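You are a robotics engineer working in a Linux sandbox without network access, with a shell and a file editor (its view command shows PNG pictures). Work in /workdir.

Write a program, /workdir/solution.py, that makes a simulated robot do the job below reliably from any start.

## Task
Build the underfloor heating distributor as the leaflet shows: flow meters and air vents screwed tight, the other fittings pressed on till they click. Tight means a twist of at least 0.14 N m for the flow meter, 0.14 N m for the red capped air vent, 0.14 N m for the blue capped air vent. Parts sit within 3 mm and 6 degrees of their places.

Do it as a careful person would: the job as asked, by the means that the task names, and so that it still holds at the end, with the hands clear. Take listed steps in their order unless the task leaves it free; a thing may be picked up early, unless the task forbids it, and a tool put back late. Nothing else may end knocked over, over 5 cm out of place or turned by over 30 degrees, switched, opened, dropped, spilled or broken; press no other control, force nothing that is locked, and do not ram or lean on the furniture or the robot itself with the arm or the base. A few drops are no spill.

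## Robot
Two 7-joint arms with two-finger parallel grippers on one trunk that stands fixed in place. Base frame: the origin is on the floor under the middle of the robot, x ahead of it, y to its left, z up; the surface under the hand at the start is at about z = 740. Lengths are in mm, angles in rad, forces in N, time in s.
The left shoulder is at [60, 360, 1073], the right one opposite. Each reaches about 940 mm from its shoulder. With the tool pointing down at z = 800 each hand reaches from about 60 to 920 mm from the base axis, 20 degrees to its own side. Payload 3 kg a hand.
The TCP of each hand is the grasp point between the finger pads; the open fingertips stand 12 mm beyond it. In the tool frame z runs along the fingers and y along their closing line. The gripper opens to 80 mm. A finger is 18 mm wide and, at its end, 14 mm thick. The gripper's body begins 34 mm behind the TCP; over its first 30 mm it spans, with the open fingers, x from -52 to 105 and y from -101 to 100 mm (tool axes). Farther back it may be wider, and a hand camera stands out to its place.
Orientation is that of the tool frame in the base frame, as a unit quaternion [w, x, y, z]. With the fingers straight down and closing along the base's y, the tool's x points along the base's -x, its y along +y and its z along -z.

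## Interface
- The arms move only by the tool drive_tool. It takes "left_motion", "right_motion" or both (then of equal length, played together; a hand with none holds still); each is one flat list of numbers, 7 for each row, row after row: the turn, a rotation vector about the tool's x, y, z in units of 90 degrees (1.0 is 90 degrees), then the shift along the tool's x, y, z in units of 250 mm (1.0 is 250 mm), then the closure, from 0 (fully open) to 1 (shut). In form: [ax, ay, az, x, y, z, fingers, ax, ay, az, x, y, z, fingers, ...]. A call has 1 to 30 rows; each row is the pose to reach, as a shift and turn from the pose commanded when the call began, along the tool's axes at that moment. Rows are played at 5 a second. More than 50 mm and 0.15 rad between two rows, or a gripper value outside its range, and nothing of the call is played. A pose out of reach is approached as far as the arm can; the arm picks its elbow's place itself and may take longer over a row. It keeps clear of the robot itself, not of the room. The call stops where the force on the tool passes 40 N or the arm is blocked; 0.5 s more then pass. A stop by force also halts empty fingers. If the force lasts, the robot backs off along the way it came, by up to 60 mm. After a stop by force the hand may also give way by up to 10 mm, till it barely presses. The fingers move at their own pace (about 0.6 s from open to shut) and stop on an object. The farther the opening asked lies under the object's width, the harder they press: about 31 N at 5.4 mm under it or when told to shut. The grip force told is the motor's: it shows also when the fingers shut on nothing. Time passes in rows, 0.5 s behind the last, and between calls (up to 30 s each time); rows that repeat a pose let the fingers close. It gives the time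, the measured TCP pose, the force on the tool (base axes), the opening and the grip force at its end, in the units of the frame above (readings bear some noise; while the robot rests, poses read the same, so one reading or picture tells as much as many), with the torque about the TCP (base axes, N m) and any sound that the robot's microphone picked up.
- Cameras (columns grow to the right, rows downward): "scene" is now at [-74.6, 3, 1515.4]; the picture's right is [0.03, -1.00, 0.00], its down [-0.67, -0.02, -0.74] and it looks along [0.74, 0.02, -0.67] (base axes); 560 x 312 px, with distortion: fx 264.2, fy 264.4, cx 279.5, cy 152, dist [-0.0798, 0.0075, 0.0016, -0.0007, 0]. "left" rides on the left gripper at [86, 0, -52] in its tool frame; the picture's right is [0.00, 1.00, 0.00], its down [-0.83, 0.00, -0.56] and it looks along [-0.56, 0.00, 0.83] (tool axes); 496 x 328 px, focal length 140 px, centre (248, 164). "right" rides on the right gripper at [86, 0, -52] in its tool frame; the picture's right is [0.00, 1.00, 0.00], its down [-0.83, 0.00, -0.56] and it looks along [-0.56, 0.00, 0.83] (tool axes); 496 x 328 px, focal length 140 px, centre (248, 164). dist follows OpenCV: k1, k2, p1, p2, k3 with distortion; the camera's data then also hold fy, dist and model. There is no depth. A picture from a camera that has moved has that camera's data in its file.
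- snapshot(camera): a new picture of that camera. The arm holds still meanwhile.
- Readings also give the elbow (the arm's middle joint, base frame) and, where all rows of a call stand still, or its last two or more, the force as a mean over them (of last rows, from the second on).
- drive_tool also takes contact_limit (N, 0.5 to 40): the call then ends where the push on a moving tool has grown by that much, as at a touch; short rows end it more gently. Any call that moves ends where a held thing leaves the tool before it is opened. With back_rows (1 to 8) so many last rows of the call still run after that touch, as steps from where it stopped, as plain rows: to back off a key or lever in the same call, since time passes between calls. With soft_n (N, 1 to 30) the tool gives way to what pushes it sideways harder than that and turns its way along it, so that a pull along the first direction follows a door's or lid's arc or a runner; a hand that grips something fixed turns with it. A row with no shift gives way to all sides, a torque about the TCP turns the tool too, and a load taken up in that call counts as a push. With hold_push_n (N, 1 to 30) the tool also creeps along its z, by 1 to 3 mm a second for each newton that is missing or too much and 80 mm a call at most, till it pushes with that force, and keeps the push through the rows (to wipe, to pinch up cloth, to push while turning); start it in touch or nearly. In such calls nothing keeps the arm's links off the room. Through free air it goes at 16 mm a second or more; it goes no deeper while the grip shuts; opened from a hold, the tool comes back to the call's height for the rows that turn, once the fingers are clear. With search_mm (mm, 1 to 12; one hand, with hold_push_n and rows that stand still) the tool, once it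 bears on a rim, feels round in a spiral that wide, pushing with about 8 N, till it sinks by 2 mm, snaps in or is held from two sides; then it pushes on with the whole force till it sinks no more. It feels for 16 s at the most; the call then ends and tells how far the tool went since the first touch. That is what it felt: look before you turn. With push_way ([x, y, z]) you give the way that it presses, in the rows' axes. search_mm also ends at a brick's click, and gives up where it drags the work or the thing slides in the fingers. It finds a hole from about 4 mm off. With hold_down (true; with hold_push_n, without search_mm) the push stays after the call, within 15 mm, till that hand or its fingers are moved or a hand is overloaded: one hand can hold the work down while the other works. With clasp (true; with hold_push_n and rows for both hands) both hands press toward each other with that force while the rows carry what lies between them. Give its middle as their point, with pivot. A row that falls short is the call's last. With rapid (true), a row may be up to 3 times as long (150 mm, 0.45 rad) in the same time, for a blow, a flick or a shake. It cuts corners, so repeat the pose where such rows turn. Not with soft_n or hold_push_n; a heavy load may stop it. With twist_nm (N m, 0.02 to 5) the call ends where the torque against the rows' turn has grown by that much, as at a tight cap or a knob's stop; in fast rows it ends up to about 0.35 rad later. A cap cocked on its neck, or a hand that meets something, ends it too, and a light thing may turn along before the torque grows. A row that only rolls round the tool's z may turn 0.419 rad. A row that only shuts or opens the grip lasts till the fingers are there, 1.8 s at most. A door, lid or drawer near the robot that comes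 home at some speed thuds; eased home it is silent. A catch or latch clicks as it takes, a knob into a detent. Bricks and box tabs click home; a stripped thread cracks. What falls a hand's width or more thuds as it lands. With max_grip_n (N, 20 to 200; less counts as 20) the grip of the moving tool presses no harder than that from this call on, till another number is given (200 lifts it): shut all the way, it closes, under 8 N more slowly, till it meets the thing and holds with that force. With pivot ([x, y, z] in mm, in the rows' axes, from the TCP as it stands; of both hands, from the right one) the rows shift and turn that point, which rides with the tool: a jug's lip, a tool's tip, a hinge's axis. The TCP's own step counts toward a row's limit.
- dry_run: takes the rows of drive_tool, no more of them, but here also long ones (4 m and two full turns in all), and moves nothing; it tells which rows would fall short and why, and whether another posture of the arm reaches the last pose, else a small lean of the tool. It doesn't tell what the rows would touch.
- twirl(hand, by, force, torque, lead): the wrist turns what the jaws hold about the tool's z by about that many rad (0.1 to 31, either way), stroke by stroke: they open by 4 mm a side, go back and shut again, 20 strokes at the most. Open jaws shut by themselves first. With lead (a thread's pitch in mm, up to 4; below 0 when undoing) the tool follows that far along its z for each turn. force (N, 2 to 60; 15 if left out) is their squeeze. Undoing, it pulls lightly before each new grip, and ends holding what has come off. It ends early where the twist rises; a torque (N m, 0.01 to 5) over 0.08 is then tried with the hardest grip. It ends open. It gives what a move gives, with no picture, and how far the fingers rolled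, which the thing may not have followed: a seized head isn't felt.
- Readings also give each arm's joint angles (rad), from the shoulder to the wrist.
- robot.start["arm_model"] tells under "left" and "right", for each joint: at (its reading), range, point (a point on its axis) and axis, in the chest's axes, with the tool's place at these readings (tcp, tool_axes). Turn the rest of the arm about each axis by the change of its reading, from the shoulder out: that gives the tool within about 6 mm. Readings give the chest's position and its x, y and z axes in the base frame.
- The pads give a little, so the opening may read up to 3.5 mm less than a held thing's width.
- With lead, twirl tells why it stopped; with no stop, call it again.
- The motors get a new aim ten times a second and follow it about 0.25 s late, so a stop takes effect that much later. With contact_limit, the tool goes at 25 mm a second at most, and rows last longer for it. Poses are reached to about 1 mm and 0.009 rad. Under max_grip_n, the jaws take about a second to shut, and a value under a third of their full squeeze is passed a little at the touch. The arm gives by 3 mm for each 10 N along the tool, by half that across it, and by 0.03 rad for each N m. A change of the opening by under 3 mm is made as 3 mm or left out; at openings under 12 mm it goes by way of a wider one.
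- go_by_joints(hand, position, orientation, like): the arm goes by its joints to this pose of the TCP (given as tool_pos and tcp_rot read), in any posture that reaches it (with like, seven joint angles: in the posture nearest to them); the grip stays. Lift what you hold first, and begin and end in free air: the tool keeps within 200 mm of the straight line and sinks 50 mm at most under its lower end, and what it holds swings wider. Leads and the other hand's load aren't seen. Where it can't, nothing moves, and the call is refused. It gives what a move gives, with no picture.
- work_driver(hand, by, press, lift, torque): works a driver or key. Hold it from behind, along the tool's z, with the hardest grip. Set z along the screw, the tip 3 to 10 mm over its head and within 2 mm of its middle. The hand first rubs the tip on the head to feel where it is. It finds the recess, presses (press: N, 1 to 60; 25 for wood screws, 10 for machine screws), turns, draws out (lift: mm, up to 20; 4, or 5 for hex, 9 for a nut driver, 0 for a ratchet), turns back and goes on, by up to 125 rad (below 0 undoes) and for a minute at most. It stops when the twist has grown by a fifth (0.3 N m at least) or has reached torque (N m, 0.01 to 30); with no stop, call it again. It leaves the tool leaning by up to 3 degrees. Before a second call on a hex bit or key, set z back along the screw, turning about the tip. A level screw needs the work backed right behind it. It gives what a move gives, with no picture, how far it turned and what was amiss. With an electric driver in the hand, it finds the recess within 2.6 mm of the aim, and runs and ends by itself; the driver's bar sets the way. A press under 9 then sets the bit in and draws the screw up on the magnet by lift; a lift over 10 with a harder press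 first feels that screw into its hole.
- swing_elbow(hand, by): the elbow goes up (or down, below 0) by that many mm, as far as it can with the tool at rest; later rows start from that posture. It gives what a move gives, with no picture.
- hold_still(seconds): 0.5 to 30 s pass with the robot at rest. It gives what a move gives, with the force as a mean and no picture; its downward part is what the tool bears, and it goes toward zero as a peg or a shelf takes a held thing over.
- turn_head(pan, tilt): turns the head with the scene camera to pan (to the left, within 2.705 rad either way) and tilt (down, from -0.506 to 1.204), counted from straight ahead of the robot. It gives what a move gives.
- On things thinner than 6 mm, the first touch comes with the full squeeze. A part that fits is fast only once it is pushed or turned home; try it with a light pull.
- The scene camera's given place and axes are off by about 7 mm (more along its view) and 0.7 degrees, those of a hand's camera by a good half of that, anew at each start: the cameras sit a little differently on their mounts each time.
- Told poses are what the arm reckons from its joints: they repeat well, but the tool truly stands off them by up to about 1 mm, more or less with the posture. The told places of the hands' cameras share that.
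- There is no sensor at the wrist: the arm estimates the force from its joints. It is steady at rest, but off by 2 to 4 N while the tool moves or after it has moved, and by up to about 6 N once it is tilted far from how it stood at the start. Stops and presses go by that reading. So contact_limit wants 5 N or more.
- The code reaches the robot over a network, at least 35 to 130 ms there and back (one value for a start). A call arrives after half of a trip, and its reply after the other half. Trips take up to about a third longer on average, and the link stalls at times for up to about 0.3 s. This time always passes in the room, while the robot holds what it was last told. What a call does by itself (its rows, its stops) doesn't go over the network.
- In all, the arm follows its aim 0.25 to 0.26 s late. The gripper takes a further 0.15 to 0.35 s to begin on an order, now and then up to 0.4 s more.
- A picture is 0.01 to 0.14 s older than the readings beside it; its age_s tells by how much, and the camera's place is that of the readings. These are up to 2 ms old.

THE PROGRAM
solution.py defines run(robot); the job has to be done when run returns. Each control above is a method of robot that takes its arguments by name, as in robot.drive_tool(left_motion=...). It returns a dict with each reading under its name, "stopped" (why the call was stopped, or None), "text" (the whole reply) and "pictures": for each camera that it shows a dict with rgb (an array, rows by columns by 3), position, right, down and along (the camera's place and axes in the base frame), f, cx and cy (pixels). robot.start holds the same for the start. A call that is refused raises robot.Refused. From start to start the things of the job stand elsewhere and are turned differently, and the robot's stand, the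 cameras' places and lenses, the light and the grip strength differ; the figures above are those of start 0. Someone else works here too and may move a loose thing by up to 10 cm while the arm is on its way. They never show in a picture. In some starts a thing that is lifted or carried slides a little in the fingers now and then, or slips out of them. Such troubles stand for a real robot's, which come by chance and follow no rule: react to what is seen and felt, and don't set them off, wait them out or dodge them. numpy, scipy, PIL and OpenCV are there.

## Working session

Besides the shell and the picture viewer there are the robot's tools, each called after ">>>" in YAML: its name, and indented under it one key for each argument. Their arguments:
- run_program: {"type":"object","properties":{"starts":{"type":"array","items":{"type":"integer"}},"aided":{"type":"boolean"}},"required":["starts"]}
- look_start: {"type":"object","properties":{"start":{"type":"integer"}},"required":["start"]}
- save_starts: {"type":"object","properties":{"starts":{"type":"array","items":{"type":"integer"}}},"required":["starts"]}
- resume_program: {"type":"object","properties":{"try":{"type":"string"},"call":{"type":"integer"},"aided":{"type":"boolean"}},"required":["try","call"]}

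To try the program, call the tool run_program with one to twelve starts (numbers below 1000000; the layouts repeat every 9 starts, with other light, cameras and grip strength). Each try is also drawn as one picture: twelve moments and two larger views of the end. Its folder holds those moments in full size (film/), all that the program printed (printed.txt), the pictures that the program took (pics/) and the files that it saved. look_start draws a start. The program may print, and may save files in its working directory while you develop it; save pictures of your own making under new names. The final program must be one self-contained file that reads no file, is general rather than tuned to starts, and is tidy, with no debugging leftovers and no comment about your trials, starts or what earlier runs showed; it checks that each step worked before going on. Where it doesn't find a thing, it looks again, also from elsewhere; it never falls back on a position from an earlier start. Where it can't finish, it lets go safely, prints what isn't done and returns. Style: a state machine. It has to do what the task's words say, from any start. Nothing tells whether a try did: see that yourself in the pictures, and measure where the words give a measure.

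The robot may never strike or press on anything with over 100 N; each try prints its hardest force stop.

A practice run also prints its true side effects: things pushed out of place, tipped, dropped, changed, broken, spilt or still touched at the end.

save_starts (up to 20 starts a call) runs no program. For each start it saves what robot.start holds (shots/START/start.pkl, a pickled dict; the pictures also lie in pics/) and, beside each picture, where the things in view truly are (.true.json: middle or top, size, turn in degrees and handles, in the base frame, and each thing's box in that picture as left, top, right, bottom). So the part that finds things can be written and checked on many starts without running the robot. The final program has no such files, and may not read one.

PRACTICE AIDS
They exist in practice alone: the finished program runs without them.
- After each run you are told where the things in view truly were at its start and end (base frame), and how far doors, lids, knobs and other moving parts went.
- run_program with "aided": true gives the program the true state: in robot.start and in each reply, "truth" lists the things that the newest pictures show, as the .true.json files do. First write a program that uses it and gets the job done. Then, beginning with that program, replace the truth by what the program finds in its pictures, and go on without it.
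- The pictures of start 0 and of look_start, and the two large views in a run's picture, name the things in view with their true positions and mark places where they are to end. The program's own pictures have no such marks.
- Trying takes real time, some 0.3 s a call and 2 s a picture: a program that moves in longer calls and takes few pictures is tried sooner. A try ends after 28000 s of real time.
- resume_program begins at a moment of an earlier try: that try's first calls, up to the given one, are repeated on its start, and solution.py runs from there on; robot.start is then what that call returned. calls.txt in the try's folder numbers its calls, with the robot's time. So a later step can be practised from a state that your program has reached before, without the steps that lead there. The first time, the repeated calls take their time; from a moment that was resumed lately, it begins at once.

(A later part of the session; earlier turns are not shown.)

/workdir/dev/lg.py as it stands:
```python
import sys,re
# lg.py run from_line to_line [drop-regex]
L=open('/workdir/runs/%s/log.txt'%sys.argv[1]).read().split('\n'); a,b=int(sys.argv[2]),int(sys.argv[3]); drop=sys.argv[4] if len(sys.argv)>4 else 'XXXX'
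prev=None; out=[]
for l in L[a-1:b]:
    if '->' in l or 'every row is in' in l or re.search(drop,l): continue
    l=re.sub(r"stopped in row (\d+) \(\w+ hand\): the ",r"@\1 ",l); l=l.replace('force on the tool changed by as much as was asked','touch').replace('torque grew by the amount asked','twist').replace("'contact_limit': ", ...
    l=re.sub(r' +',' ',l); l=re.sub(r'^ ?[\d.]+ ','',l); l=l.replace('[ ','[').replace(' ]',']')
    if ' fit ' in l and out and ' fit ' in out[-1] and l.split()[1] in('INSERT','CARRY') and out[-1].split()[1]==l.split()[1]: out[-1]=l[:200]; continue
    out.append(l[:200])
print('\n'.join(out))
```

```bash
cd /workdir/dev; n=$(grep -n "MOVE.*blue thermo" ../runs/033_start43/log.txt | tail -1| cut -d: -f1); python3 lg.py 033_start43 $((n)) $((n+75)) "FIND +fit|FIND +drive" | cut -c1-210 | head -56; echo; n=$(grep -n "MOVE.*red wheel" ../runs/033_start43/log.txt | head -1| cut -d: -f1); python3 lg.py 033_start43 $((n-32)) $((n)) | cut -c1-210;  echo; n=$(grep -n "MOVE.*blue thermo" ../runs/033_start41/log.txt | tail -1| cut -d: -f1); python3 lg.py 033_start41 $((n)) $((n+38)) "AIM +(look|drive)" | cut -c1-230
```

```text
c574 PLAN MOVE right blue thermometer [778. -329.1 739.5] tilt 0.0 yaw -7.4 pick [777.8 -329.4 762.][52.6 5. -0.] place [709.9 101.9 834.][75. 5. 0.] slot score 3.8 joints [-0.478, -0.225, 0.188, 2.67
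c575 AIM drive r 23 [665.5 114. 848.3] [74.9 5. 0.2] o 60.1 F [1.3, -0.8, 0.2] Tz 0.01 
c576 AIM look 129 blue dial ther [777.0, -330.0] z740.0 tilt 0 yaw -106.0
c577 AIM drive r 5 [709.9 101.7 868.3] [75.1 4.8 -0.2] o 60.1 F [-0.1, -0.8, -0.2] Tz -0.08 
c578 AIM look 130 blue dial ther [777.0, -330.0] z740.0 tilt 0 yaw -106.0
c578 AIM fit blue bar [709.4 -25.1 779.5] tilt 0.0 yaw 0.0 moved [-0.7 -1.3 0.] n 84 share 0.68 2
c579 PICK drive r 18 [777.7 -329.6 823.5] [52.6 4.9 0.3] o 47.1 F [0.1, -0.5, 0.2] Tz -0.08 
c580 PICK look 131 blue dial ther [777.0, -330.0] z740.0 tilt 0 yaw -106.0
c580 PICK fit blue thermometer [777.3 -329. 739.5] tilt 0.0 yaw -7.4 moved [-0.7 0.1 0.] n 90 share 0.63 1
c581 PICK drive r 8 {cl8.0} [777.4 -328.4 761.5] [52.7 5.2 -0.3] o 47.1 F [0.4, -0.6, 1.3] Tz 0.0 
c582 PICK look 132 blue dial ther [777.0, -330.0] z740.0 tilt 0 yaw -106.0
c582 PICK fit blue thermometer [777.8 -329. 739.5] tilt 0.0 yaw -7.4 moved [0.5 0. 0.] n 84 share 0.77 1
c582 PICK fit blue thermometer [777.6 -329.1 739.5] tilt 0.0 yaw -7.4 moved [0.3 -0.1 0.] n 174 share 0.70 2
c583 PICK drive r 2 {g200} [777.4 -328.3 761.5] [52.7 5.2 -0.3] o 32.6 F [0.4, -0.5, 1.2] Tz 0.01 
c583 PICK hold [2.5 -0. 21.8] planned [1.7 -0. 22.4]
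c584 CARRY drive r 27 [709.9 100.9 869.4] [75. 5.2 -0.1] o 32.6 F [0.0, -1.3, -0.2] Tz -0.2 
c585 INSERT drive r 15 {cl8.0} [710.3 101.3 839.9] [75. 5.2 0.4] o 32.6 F [0.5, -0.8, 1.2] Tz -0.12 ['@12 touch']
c585 INSERT rise 6.4 off [0.8 -0.1] tries 16
c586 PRESS drive r 17 {cl28} [711.3 103.5 833.7] [75.1 5.7 0.3] o 32.3 F [-2.8, -2.6, 2.0] Tz -0.01 ['heard: snap', '@17 touch']
c586 PRESS rise 0.2
c587 RELEASE drive r 2 [711.2 103.5 833.7] [75.1 5.8 0.] o 42.2 F [1.2, -0.8, 0.7] Tz -0.03 
c588 RELEASE drive r 4 [712. 104.3 868.2] [75.1 5.8 0.] o 42.2 F [1.3, -1.5, 0.6] Tz -0.13 
c589 CHECK look 133 blue dial ther [711.0, 101.0] z810.0 tilt 8 yaw -87.0
c589 CHECK fit blue thermometer [709.3 100.9 813.4] tilt 0.0 yaw 0.0 moved [0. 0. 1.9] n 90 share 0.33 1
c590 CHECK drive r 5 [666.1 113.4 863.5] [75. 5. -0.1] o 42.2 F [0.6, 0.1, -0.4] Tz -0.03 
c591 CHECK look 134 blue dial ther [711.0, 101.0] z810.0 tilt 8 yaw -87.0
c592 CHECK drive r 5 [709.9 102.4 867.9] [75.1 4.9 0.1] o 42.2 F [1.0, -1.1, -0.9] Tz -0.04 
c593 CHECK look 135 blue dial ther [711.0, 101.0] z810.0 tilt 8 yaw -87.0
c593 CHECK fit blue thermometer [709.3 100.9 814.1] tilt 0.0 yaw 0.0 moved [0. 0. 2.6] n 169 share 0.34 2
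c593 CHECK fit blue thermometer [709.3 100.9 816.7] tilt 0.0 yaw 0.0 moved [0. 0. 0.2] n 165 share 0.48 2
c593 CHECK fit blue thermometer [709.3 100.9 816.7] tilt 0.0 yaw 0.0 moved [0. 0. -4.8] n 165 share 0.47 2
c594 REGRIP drive r 5 {cl8.0} [709.6 100.3 838.8] [75. 5.4 0.1] o 42.2 F [0.9, -1.1, -0.3] Tz -0.05 
c595 REGRIP drive r 2 {g200} [709.7 100.2 838.9] [75. 5.4 0.1] o 32.1 F [0.9, -1.3, -0.4] Tz -0.03 
c596 INSERT drive r 7 {cl8} [709.3 100.2 839.] [75.1 5.4 0.1] o 32.1 F [0.2, -2.3, -0.1] Tz 0.02 ['@6 touch']
c596 INSERT rise 5.5 off [-0.2 -1.2] tries 17
c596 PRESS rise 5.5
c597 RELEASE drive r 2 [709.5 100.4 840.1] [75. 5.4 0.1] o 42.0 F [0.8, -1.7, -0.3] Tz -0.05 
c598 RELEASE drive r 4 [709.5 101. 869.1] [75. 5.4 0.1] o 42.0 F [0.2, -1.0, -0.2] Tz 0.02 
c599 CHECK look 136 blue dial ther [710.0, 102.0] z811.0 tilt 7 yaw -87.0
c599 CHECK fit blue thermometer [709.3 100.9 813.7] tilt 0.0 yaw 0.0 moved [0. 0. 2.1] n 90 share 0.47 1
c600 CHECK drive r 5 [667.1 113.3 863.8] [75. 4.9 -0.] o 42.0 F [2.1, -1.6, 0.3] Tz -0.11 
c601 CHECK look 137 blue dial ther [710.0, 102.0] z811.0 tilt 7 yaw -87.0
c602 CHECK drive r 5 [709.1 102.1 868.] [74.9 4.9 0.2] o 42.0 F [0.0, -1.6, 0.1] Tz -0.05 
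c603 CHECK look 138 blue dial ther [710.0, 102.0] z811.0 tilt 7 yaw -87.0
c603 CHECK fit blue thermometer [709.3 100.9 814.3] tilt 0.0 yaw 0.0 moved [0. 0. 2.8] n 169 share 0.33 2
c603 CHECK fit blue thermometer [709.3 100.9 816.7] tilt 0.0 yaw 0.0 moved [0. 0. 0.2] n 165 share 0.45 2
c603 CHECK fit blue thermometer [709.3 100.9 817.1] tilt 0.0 yaw 0.0 moved [0. 0. -4.5] n 164 share 0.45 2
c604 REGRIP drive r 5 {cl8.0} [709.9 101.4 838.3] [75. 5.2 -0.2] o 42.0 F [1.1, -0.6, -0.2] Tz -0.04 
c605 REGRIP drive r 2 {g200} [709.9 101.4 838.3] [75. 5.3 -0.2] o 32.1 F [1.1, -0.6, -0.3] Tz -0.03 
c606 INSERT drive r 7 {cl8} [709.6 101.3 838.4] [75. 5.2 -0.2] o 32.1 F [0.0, 0.0, -3.3] Tz -0.05 ['@5 touch']
c606 INSERT rise 4.9 off [0.1 -0.1] tries 17
c606 PRESS rise 4.9
c607 RELEASE drive r 2 [709.5 101.3 839.3] [75. 5.2 -0.2] o 42.0 F [-0.7, -0.9, -0.8] Tz -0.16 
c608 RELEASE drive r 4 [709.4 101.1 868.8] [75. 5.2 -0.2] o 42.0 F [-1.0, -0.6, -0.1] Tz -0.08 
c609 CHECK look 139 blue dial ther [710.0, 101.0] z811.0 tilt 7 yaw -87.0
c609 CHECK fit blue thermometer [709.3 100.9 814.3] tilt 0.0 yaw 0.0 moved [0. 0. 2.8] n 90 share 0.51 1

c829 CHECK look 205 blue dial ther [710.0, 101.0] z812.0 tilt 5 yaw -88.0
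c829 CHECK fit blue thermometer [709.3 100.9 815.4] tilt 0.0 yaw 0.0 moved [0. 0. 3.9] n 90 share 0.61 1
c830 CHECK drive r 5 [666.8 113.6 864.] [75.1 5.1 0.] o 42.0 F [1.0, -0.9, -0.6] Tz -0.12 
c831 CHECK look 206 blue dial ther [710.0, 101.0] z812.0 tilt 5 yaw -88.0
c832 CHECK drive r 5 [710.1 101.7 868.1] [75.1 5.1 0.1] o 42.0 F [1.8, -0.7, -1.2] Tz 0.02 
c833 CHECK look 207 blue dial ther [710.0, 101.0] z812.0 tilt 5 yaw -88.0
c833 CHECK fit blue thermometer [709.3 100.9 814.5] tilt 0.0 yaw 0.0 moved [0. 0. 3.] n 170 share 0.45 2
c833 CHECK fit blue thermometer [709.3 100.9 814.8] tilt 0.0 yaw 0.0 moved [0. 0. -1.8] n 170 share 0.48 2
c833 CHECK fit blue thermometer [709.3 100.9 815.8] tilt 0.0 yaw 0.0 moved [0. 0. -5.7] n 167 share 0.44 2
c834 REGRIP drive r 6 {cl8.0} [709.1 101. 836.5] [75.1 5.1 0.] o 42.0 F [0.5, -0.3, 0.2] Tz -0.12 
c835 REGRIP drive r 2 {g200} [709.2 100.9 836.6] [75.1 5.1 0.] o 32.1 F [0.7, -0.3, 0.3] Tz -0.1 
c836 INSERT drive r 9 {cl8} [709.2 100.9 836.6] [75.1 5.1 0.] o 32.1 F [0.9, -0.5, 0.0] Tz -0.04 ['@6 touch']
c836 INSERT rise 3.1 off [-0.3 -0.5] tries 17
c836 PRESS rise 3.1
c837 RELEASE drive r 2 [709.1 101.1 837.7] [75.1 5.1 0.] o 42.0 F [0.3, -0.3, 0.5] Tz -0.08 
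c838 RELEASE drive r 4 [709.3 101.1 868.3] [75.1 5.1 0.] o 42.0 F [0.6, -0.5, -0.6] Tz -0.01 
c839 CHECK look 208 blue dial ther [710.0, 101.0] z812.0 tilt 5 yaw -88.0
c839 CHECK fit blue thermometer [709.3 100.9 815.7] tilt 0.0 yaw 0.0 moved [0. 0. 4.2] n 90 share 0.63 1
c840 CHECK drive r 5 [666.1 113.5 863.6] [74.5 5.1 -0.1] o 42.0 F [1.0, -1.4, -0.4] Tz -0.05 
c841 CHECK look 209 blue dial ther [710.0, 101.0] z812.0 tilt 5 yaw -88.0
c842 CHECK drive r 5 [710.2 102.5 868.3] [75.1 5.1 0.] o 42.0 F [1.1, -1.1, -0.3] Tz -0.08 
c843 CHECK look 210 blue dial ther [710.0, 101.0] z812.0 tilt 5 yaw -88.0
c843 CHECK fit blue thermometer [709.3 100.9 814.3] tilt 0.0 yaw 0.0 moved [0. 0. 2.8] n 169 share 0.42 2
c843 CHECK fit blue thermometer [709.3 100.9 814.4] tilt 0.0 yaw 0.0 moved [0. 0. -2.2] n 169 share 0.41 2
c843 CHECK fit blue thermometer [709.3 100.9 816.1] tilt 0.0 yaw 0.0 moved [0. 0. -5.5] n 165 share 0.34 2
c844 PLAN MOVE right red wheel [825.1 -424.3 739.5] tilt 0.0 yaw -51.6 pick [824.8 -424.2 758.][-6.6 5. 0.] place [582.7 -144.3 758.][0. 5. 0.] ASIDE score 9.6 joints [0.45, 1.061, 0.284, 0.977, -0.21

c594 PLAN MOVE right blue thermometer [639. -332.1 740.3] tilt 0.0 yaw -102.6 pick [638.8 -332.3 762.7][47.4 5. -0.] place [710.7 100.1 834.7][75. 5. 0.] slot score 3.8 joints [-0.215, -0.223, -0.084,
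c598 AIM fit blue bar [711.7 -27. 780.3] tilt 0.0 yaw -0.0 moved [1. -1.4 0.] n 86 share 0.59 2
c599 PICK drive r 17 [639. -332.1 823.8] [47.5 5.1 0.4] o 47.6 F [-0.3, 0.9, 0.4] Tz -0.2 
c600 PICK look 139 blue dial ther [639.0, -331.0] z740.0 tilt 0 yaw -110.0
c600 PICK fit blue thermometer [638.8 -332.2 740.3] tilt 0.0 yaw -102.6 moved [-0.1 -0.1 0.] n 90 share 0.82 1
c601 PICK drive r 8 {cl8.0} [638.1 -332.5 762.1] [47.5 5.3 0.1] o 47.6 F [0.5, 0.0, 2.9] Tz -0.05 
c602 PICK look 140 blue dial ther [639.0, -331.0] z740.0 tilt 0 yaw -110.0
c602 PICK fit blue thermometer [638.7 -332.7 740.3] tilt 0.0 yaw -102.6 moved [-0.2 -0.5 0.] n 84 share 0.85 1
c602 PICK fit blue thermometer [638.8 -332.5 740.3] tilt 0.0 yaw -102.6 moved [-0.1 -0.3 0.] n 174 share 0.79 2
c603 PICK drive r 2 {g200} [638.1 -332.1 762.] [47.4 5. -0.3] o 32.8 F [0.8, -0.2, 1.8] Tz -0.08 
c603 PICK hold [1.7 -0. 21.7] planned [1.7 -0. 22.4]
c604 CARRY drive r 24 [712.5 98.4 869.6] [74.9 5.1 0.1] o 32.8 F [-0.5, -0.5, 0.9] Tz -0.21 
c605 INSERT drive r 15 {cl8.0} [711.8 98.7 840.1] [74.9 5.2 0.] o 32.8 F [-0.5, 0.7, 1.0] Tz 0.05 ['@13 touch']
c605 INSERT rise 6.1 off [0.1 -0.1] tries 16
c606 PRESS drive r 17 {cl28} [712.2 101.8 836.1] [75. 5.4 0.2] o 32.2 F [-1.4, 2.1, 1.1] Tz 0.04 ['@16 touch']
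c607 PRESS drive r 15 {cl34} [712.1 100.7 834.1] [74.9 5.6 -0.4] o 32.2 F [-11.2, 1.5, 30.0] Tz -0.06 
c608 PRESS drive r 14 {cl32} [712.2 101.3 828.5] [74.5 0.3 -0.] o 32.8 F [-10.7, -3.8, 8.8] Tz -0.38 ['heard: snap', '@7 force on the tool passed its limit at 58 N (the readings are from after the sto
c608 PRESS rise -5.5
c609 RELEASE drive r 2 [713.8 101. 829.] [74.5 0.2 0.1] o 42.9 F [2.7, -0.3, 3.8] Tz -0.1 
c610 RELEASE drive r 4 [713.1 100.5 865.5] [74.5 0.1 0.2] o 42.9 F [-0.7, -0.6, 0.2] Tz -0.21 
c611 CHECK look 141 blue dial ther [711.0, 101.0] z811.0 tilt 5 yaw -90.0
c611 CHECK fit blue thermometer [711.8 99. 813.9] tilt 0.0 yaw -0.0 moved [0. 0. 1.7] n 90 share 0.64 1
c612 PLAN MOVE right red wheel [853.5 -420.5 740.3] tilt 0.0 yaw 80.4 pick [852.6 -420.6 758.6][5.4 15. 0.] place [582.7 -145.4 758.6][0. 15. 0.] ASIDE score 9.4 joints [0.506, 1.162, 0.243, 0.77, -0.
c613 PICK drive r 21 [854. -419.5 824.5] [5.4 14.9 0.3] o 53.8 F [1.4, -0.3, 0.0] Tz -0.01 
c614 PICK look 142
```

```bash
cd /workdir; ls; ls dev dev/src; wc -l dev/src/*; cat dev/src/00_head.py dev/src/10_shapes.py
```

```text
__pycache__
dev
pics
runs
shots
solution.py
start0
v
dev:
bad1.pk
bad2.pk
barp.pk
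bars.py
build.sh
cal0.py
cal5.pkl
cal_run5.pkl
clamp_px.pk
colours.pk
crop.py
debug.py
dims.py
e1.py
e10.py
e11.py
e12.py
e2.py
e20.py
e21.py
e22.py
e23.py
e24.py
e3.py
e4.py
e5.py
e6.py
e7.py
e8.py
e9.py
ed.py
geo.py
h1.py
h2.py
h3.py
lg.py
lib0.py
lib1.py
lib2.py
load.py
nominal.pk
o0.txt
o1.txt
offs.py
pix.npy
pk.py
proto.py
protolib.py
rises.py
screws.py
sets.py
show.py
slips.py
src
src_026
src_027
src_028
src_029
src_031
t1.py
t10.py
t11.py
t12.py
t13.py
t14.py
t15.py
t16.py
t17.py
t18.py
t19.py
t2.py
t20.py
t21.py
t22.py
t23.py
t24.py
t25.py
t26.py
t27.py
t28.py
t29.py
t3.py
t30.py
t31.py
t32.py
t33.py
t34.py
t35.py
t36.py
t37.py
t38.py
t39.py
t4.py
t40.py
t41.py
t42.py
t43.py
t44.py
t45.py
t46.py
t5.py
t6.py
t7.py
t8.py
t9.py

dev/src:
00_head.py
10_shapes.py
20_camera.py
30_fit.py
35_world.py
40_plan.py
50_hand.py
60_machine.py
  112 dev/src/00_head.py
  203 dev/src/10_shapes.py
  168 dev/src/20_camera.py
  183 dev/src/30_fit.py
  216 dev/src/35_world.py
  360 dev/src/40_plan.py
  124 dev/src/50_hand.py
  509 dev/src/60_machine.py
 1875 total
"""Builds the underfloor heating distributor in the order of its leaflet.

Lengths are in mm, angles in degrees unless noted, and places are in the robot's base frame.
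"""
import re
from copy import copy
from dataclasses import dataclass
from enum import Enum
from functools import cached_property, lru_cache, partial
from itertools import product

import cv2
import numpy as np
from scipy.optimize import least_squares
from scipy.spatial.transform import Rotation

# ---------------------------------------------------------------- geometry

UP = np.array([0.0, 0.0, 1.0])
DOWN = np.diag([-1.0, 1.0, -1.0])       # fingers down, closing along the base's y
SIGN = {"left": 1, "right": -1}


def vec(*values):
    return np.array(values, float)


def unit(vectors):
    return vectors / np.linalg.norm(vectors, axis=-1, keepdims=True)


def turn(axes, angles):
    return Rotation.from_euler(axes, angles, degrees=True).as_matrix()


def tool(yaw, lean=0.0, roll=0.0):
    """Orientation of a tool that points down, rolled, leaning forward and then yawed."""
    return turn("ZYX", [yaw, -lean, roll]) @ DOWN


def heading(rots):
    """The yaw of tools: where their cameras look."""
    return np.degrees(np.arctan2(-rots[..., 1, 0], -rots[..., 0, 0]))


def about(axes):
    """Turns about these axes, by as many degrees as they are long."""
    return Rotation.from_rotvec(axes, degrees=True).as_matrix()


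def between(rot, other):
    return float(np.degrees(Rotation.from_matrix(rot.T @ other).magnitude()))


def swing(start, goal):
    """The least turn that takes one direction into another."""
    axis = np.cross(start, goal)
    return about(unit(axis + 1e-12) * np.degrees(np.arctan2(np.linalg.norm(axis), start @ goal)))


def wrap(angle, period=360.0):
    return (angle + period / 2) % period - period / 2


def ramp(values, zero, one):
    return np.clip((values - zero) / (one - zero), 0, 1)


def flat(point):
    return vec(point[0], point[1], 0.0)


def apart(a, b):
    return float(np.hypot(a[0] - b[0], a[1] - b[1]))


class Pose:
    def __init__(self, pos, rot):
        self.pos, self.rot = pos, rot

    def __matmul__(self, other):
        return Pose(self.place(other.pos), self.rot @ other.rot)

    @property
    def tilt(self):
        return float(np.degrees(np.arccos(np.clip(self.rot[2, 2], -1, 1))))

    @property
    def yaw(self):
        return float(np.degrees(np.arctan2(self.rot[1, 0], self.rot[0, 0])))

    def place(self, points):
        return self.pos + points @ self.rot.T

    def inverse(self):
        return Pose(-self.pos @ self.rot, self.rot.T)

    def shifted(self, shift):
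        return Pose(self.pos + shift, self.rot)

    def turned(self, rot, pivot):
        return Pose(pivot + rot @ (self.pos - pivot), rot @ self.rot)

    def near(self, other, way, angle):
        return np.linalg.norm(self.pos - other.pos) < way and between(self.rot, other.rot) < angle

    def at_height(self, z):
        return Pose(flat(self.pos) + z * UP, self.rot)


class Trouble(Exception):
    """A step did not go as planned."""


# ---------------------------------------------------------------- shapes of the things

RED, BLUE, WHITE, BLACK, BRASS, GREY, WOOD = range(7)      # the last two are not told apart in pictures


class Solid:
    """A convex piece of one colour between two rings of corners."""

    def __init__(self, low, high, colour):
        n = len(low)
        self.colour, self.corners = colour, np.vstack([low, high])
        this, following = np.arange(n), (np.arange(n) + 1) % n
        faces = np.vstack([np.c_[this, following, this + n], [0, 1, 2], [n, n + 1, n + 2]])
        a, b, c = self.corners[faces.T]
        normals = unit(np.cross(b - a, c - a))
        self.normals = normals * np.sign(np.sum(normals * (a - self.corners.mean(0)), 1))[:, None]
        self.levels = np.sum(self.normals * a, 1)
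        # Each edge: its two corners and the two faces that meet in it.
        self.edges = np.vstack([np.c_[this, following, this, this * 0 + n],
                                np.c_[this + n, following + n, this, this * 0 + n + 1],
                                np.c_[following, following + n, this, following]])


def block(xs, ys, zs, colour):
    ring = vec(xs[0], ys[0], xs[1], ys[0], xs[1], ys[1], xs[0], ys[1]).reshape(4, 2)
    return Solid(*(np.c_[ring, np.full(4, z)] for z in zs), colour)


def drum(radii, zs, colour, x=0.0, y=0.0, sides=20):
    """An upright cylinder or, with two radii, a cone."""
    angles = np.arange(sides) * 2 * np.pi / sides
    return Solid(*(np.c_[x + r * np.cos(angles), y + r * np.sin(angles), np.full(sides, z)]
                   for r, z in zip(np.broadcast_to(radii, 2), zs)), colour)


class Shape:
    """A thing as a set of solids in its own frame, whose origin is the middle of its foot."""

    def __init__(self, *solids):
        self.solids = solids
        self.corners = np.vstack([s.corners for s in solids])
        self.colours = np.array([s.colour for s in solids])
        most = max(len(s.levels) for s in solids)
        self.normals = np.float32([np.resize(s.normals, (most, 3)) for s in solids])
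        self.levels = np.float32([np.resize(s.levels, most) for s in solids])
        self.middle = (self.corners.min(0) + self.corners.max(0)) / 2
        self.radius = np.linalg.norm(self.corners - self.middle, axis=1).max()

    def cast(self, origins, rays):
        """How far each ray goes till it meets a solid, and which one that is."""
        normals = self.normals.reshape(-1, 3).T
        shape = (-1, *self.levels.shape)
        rates = (np.float32(rays) @ normals).reshape(shape) + np.float32(1e-9)
        steps = (self.levels - (np.float32(origins) @ normals).reshape(shape)) / rates
        enter = np.where(rates < 0, steps, -np.inf).max(2)
        leave = np.where(rates > 0, steps, np.inf).min(2)
        depths = np.where((enter < leave) & (enter > 0), enter, np.inf)
        return depths.min(1), depths.argmin(1)

    def holds(self, points):
        return (np.einsum("sfk,nk->nsf", self.normals, np.float32(points)) < self.levels).all(2).any(1)

    @cached_property
    def frame(self):
        """Points along all edges."""
        points = np.vstack([np.linspace(*solid.corners[ends], int(np.ptp(solid.corners[ends], axis=0).max() / 6) + 2)
                            for solid in self.solids for ends in solid.edges[:, :2]])
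        return points[np.unique(np.round(points / 5), axis=0, return_index=True)[1]]

    @cached_property
    def skin(self):
        """Points spread over the open surface where its colour is known: places, normals and colours."""
        rng = np.random.default_rng(0)
        rays = unit(rng.normal(size=(4000, 3)))
        origins = rng.uniform(self.corners.min(0), self.corners.max(0), rays.shape) - 2.1 * self.radius * rays
        depths, which = self.cast(origins, rays)
        colours = np.where(np.isfinite(depths), self.colours[which], GREY)
        groups = [np.flatnonzero(colours == colour) for colour in range(GREY)]
        shares = np.sqrt([len(group) for group in groups])
        hit = np.concatenate([group[:int(140 * share / shares.sum())] for group, share in zip(groups, shares)])
        points, which = origins[hit] + depths[hit, None] * rays[hit], which[hit]
        face = (np.einsum("nfk,nk->nf", self.normals[which], points) - self.levels[which]).argmax(1)
        return np.float32(points), self.normals[which, face], colours[hit]


def prism(ring, ys, colour):
    """A piece along a bar, from the corners of its cross-section about the bar's axis."""
    return Solid(*(np.c_[ring[:, 0], np.full(len(ring), y), ring[:, 1] + 16] for y in ys), colour)


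def hexagon(radius):
    angles = np.radians(np.arange(30, 390, 60))
    return radius * np.c_[np.cos(angles), np.sin(angles)]


def bevelled(half, low, high, bevel=3.5):
    side = vec(half - bevel, low, half, low + bevel, half, high - bevel, half - bevel, high).reshape(4, 2)
    return np.vstack([side, side[::-1] * [-1, 1]])


BARS = ("red bar", "blue bar")
STUDS = (0.0, -48.0, 48.0)                      # places along a bar
VENT_STUD, DIAL_STUD, WHEEL_STEM = -130.0, 126.0, 172.0
BAR_TOP = 32.0
SEATS = {"red": vec(48, 0, 68), "blue": vec(-48, 0, 40)}
BRACKETS = (88.0, -88.0)
PINS = (22.4, -22.4)


def bar_shape(colour, stud):
    return Shape(
        prism(bevelled(16, -16, 16), (-148, 147.5), GREY), prism(bevelled(15, -16.5, 14.5), (148.5, 189.5), BRASS),
        prism(hexagon(15.9), (189.5, 204), BRASS), prism(hexagon(10.8), (-157.3, -148), BRASS),
        *(block((x, x + 0.3), (-66, 66), (7, 25), colour) for x in (-16.3, 16)),
        *(block((-20, 20), (y - 2, y + 2), (2, 29), GREY) for y in (-74, 74)),
        *(drum(13.2, (32, 32.3), colour, y=y) for y in STUDS),
        *(drum(stud, (32.3, 41), BRASS, y=y) for y in STUDS),
        *(drum(9.5, (-18, 0), GREY, y=y) for y in STUDS),
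        drum(4.3, (32, 40.3), BRASS, y=VENT_STUD), drum(4.5, (32, 39.7), BRASS, y=DIAL_STUD),
        drum(4, (30.5, 41.3), GREY, y=WHEEL_STEM))


def board_shape():
    solids = [block((-97, 97), (-124, 124), (0, 12), WOOD)]
    for y in BRACKETS:
        ys = (y - 10, y + 10)
        solids.append(block((-84, 84), ys, (12, 15), GREY))
        for colour, (x, _, z) in zip((RED, BLUE), SEATS.values()):
            solids += [block((x - 28, x + 28), ys, (15, z), GREY),
                       block((x - 28.3, x - 28), (y - 8, y + 8), (z - 15, z - 1), colour)]
            for pin in PINS:
                solids += [block((x + pin - 5.4, x + pin + 5.4), ys, (z, z + 32), BLACK),
                           drum(2.4, (z + 32, z + 41), GREY, x + pin, y, 8)]
    return Shape(*solids)


def vent_shape(colour):
    return Shape(drum(11.5, (0, 10.6), BRASS), drum(14.2, (10.6, 35), BRASS), drum((14.2, 6), (35, 40), BRASS),
                 drum(7.7, (40, 48.5), colour))


def thermometer_shape(colour):
    return Shape(drum(10, (0, 10.5), GREY), drum(16.6, (10.5, 22), colour), drum(14.1, (22, 22.4), WHITE))


def wheel_shape(colour):
    return Shape(drum(10, (0, 10), colour), drum(20, (10, 21.6), colour), drum(4.9, (21.6, 23.2), GREY))


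def finger_shape():
    """A finger in the tool's axes, from the middle of the grip at its pad."""
    def ring(ys, z):
        return vec(-10, ys[0], z, 10, ys[0], z, 10, ys[1], z, -10, ys[1], z).reshape(4, 3)
    return Shape(block((-9.5, 9.5), (0, 14.5), (-7, 12.5), GREY), Solid(ring((2, 16), -7), ring((12, 30), -36), GREY))


SHAPES = {
    "finger": finger_shape(),
    "board": board_shape(),
    "rest": Shape(block((-25, 25), (-125, 125), (0, 6), WOOD),
                  *(block((-25, 25), (y - 10, y + 10), (6, 26), WOOD) for y in (-112, 112))),
    "red bar": bar_shape(RED, 5.4), "blue bar": bar_shape(BLUE, 10.3),
    "clamp": Shape(block((-28, 28), (-10, 10), (0, 14), BLACK)),
    "flow meter": Shape(drum(12.7, (0, 13), BRASS), drum(10.3, (13, 21.5), RED), drum(7.3, (21.5, 56.3), WHITE),
                        drum(7.2, (56.3, 58.9), RED)),
    "actuator": Shape(drum(16, (0, 12), GREY), drum(19.6, (12, 43.6), WHITE),
                      drum((19.6, 12.2), (43.6, 48.4), WHITE), drum(9.2, (48.4, 50.8), BLUE)),
    "red vent": vent_shape(RED), "blue vent": vent_shape(BLUE),
    "red thermometer": thermometer_shape(RED), "blue thermometer": thermometer_shape(BLUE),
    "red wheel": wheel_shape(RED), "blue wheel": wheel_shape(BLUE),
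}


class Thing(Pose):
    def __init__(self, name, pose):
        super().__init__(pose.pos, pose.rot)
        self.name, self.shape, self.reliefs = name, SHAPES[name], {}

    @property
    def middle(self):
        return self.place(self.shape.middle)

    def put(self, pose):
        self.pos, self.rot, self.reliefs = pose.pos, pose.rot, {}

    def cast(self, origins, rays):
        return self.shape.cast((origins - self.pos) @ self.rot, rays @ self.rot)

    def relief(self, margin):
        """The height of its top, grown all round by a margin, on a grid of whole mm; and where that begins."""
        if not self.reliefs:
            corners = self.place(self.shape.corners)
            low, high = np.int32(corners.min(0)) - 1, np.int32(corners.max(0)) + 2
            grid = np.dstack(np.meshgrid(*map(np.arange, low[:2], high[:2]), high[2], indexing="ij"))
            depths = np.array([self.cast(row, vec(0.001, 0.002, -1)[None])[0] for row in grid])
            self.reliefs[0] = np.float32(np.maximum(high[2] - depths, 0)), low[:2]
        if margin not in self.reliefs:
            (heights, corner), wide = self.reliefs[0], int(margin)
            disc = np.uint8(np.hypot(*np.ogrid[-wide:wide + 1, -wide:wide + 1]) <= margin)
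            self.reliefs[margin] = cv2.dilate(np.pad(heights, wide), disc) + margin, corner - wide
        return self.reliefs[margin]
```

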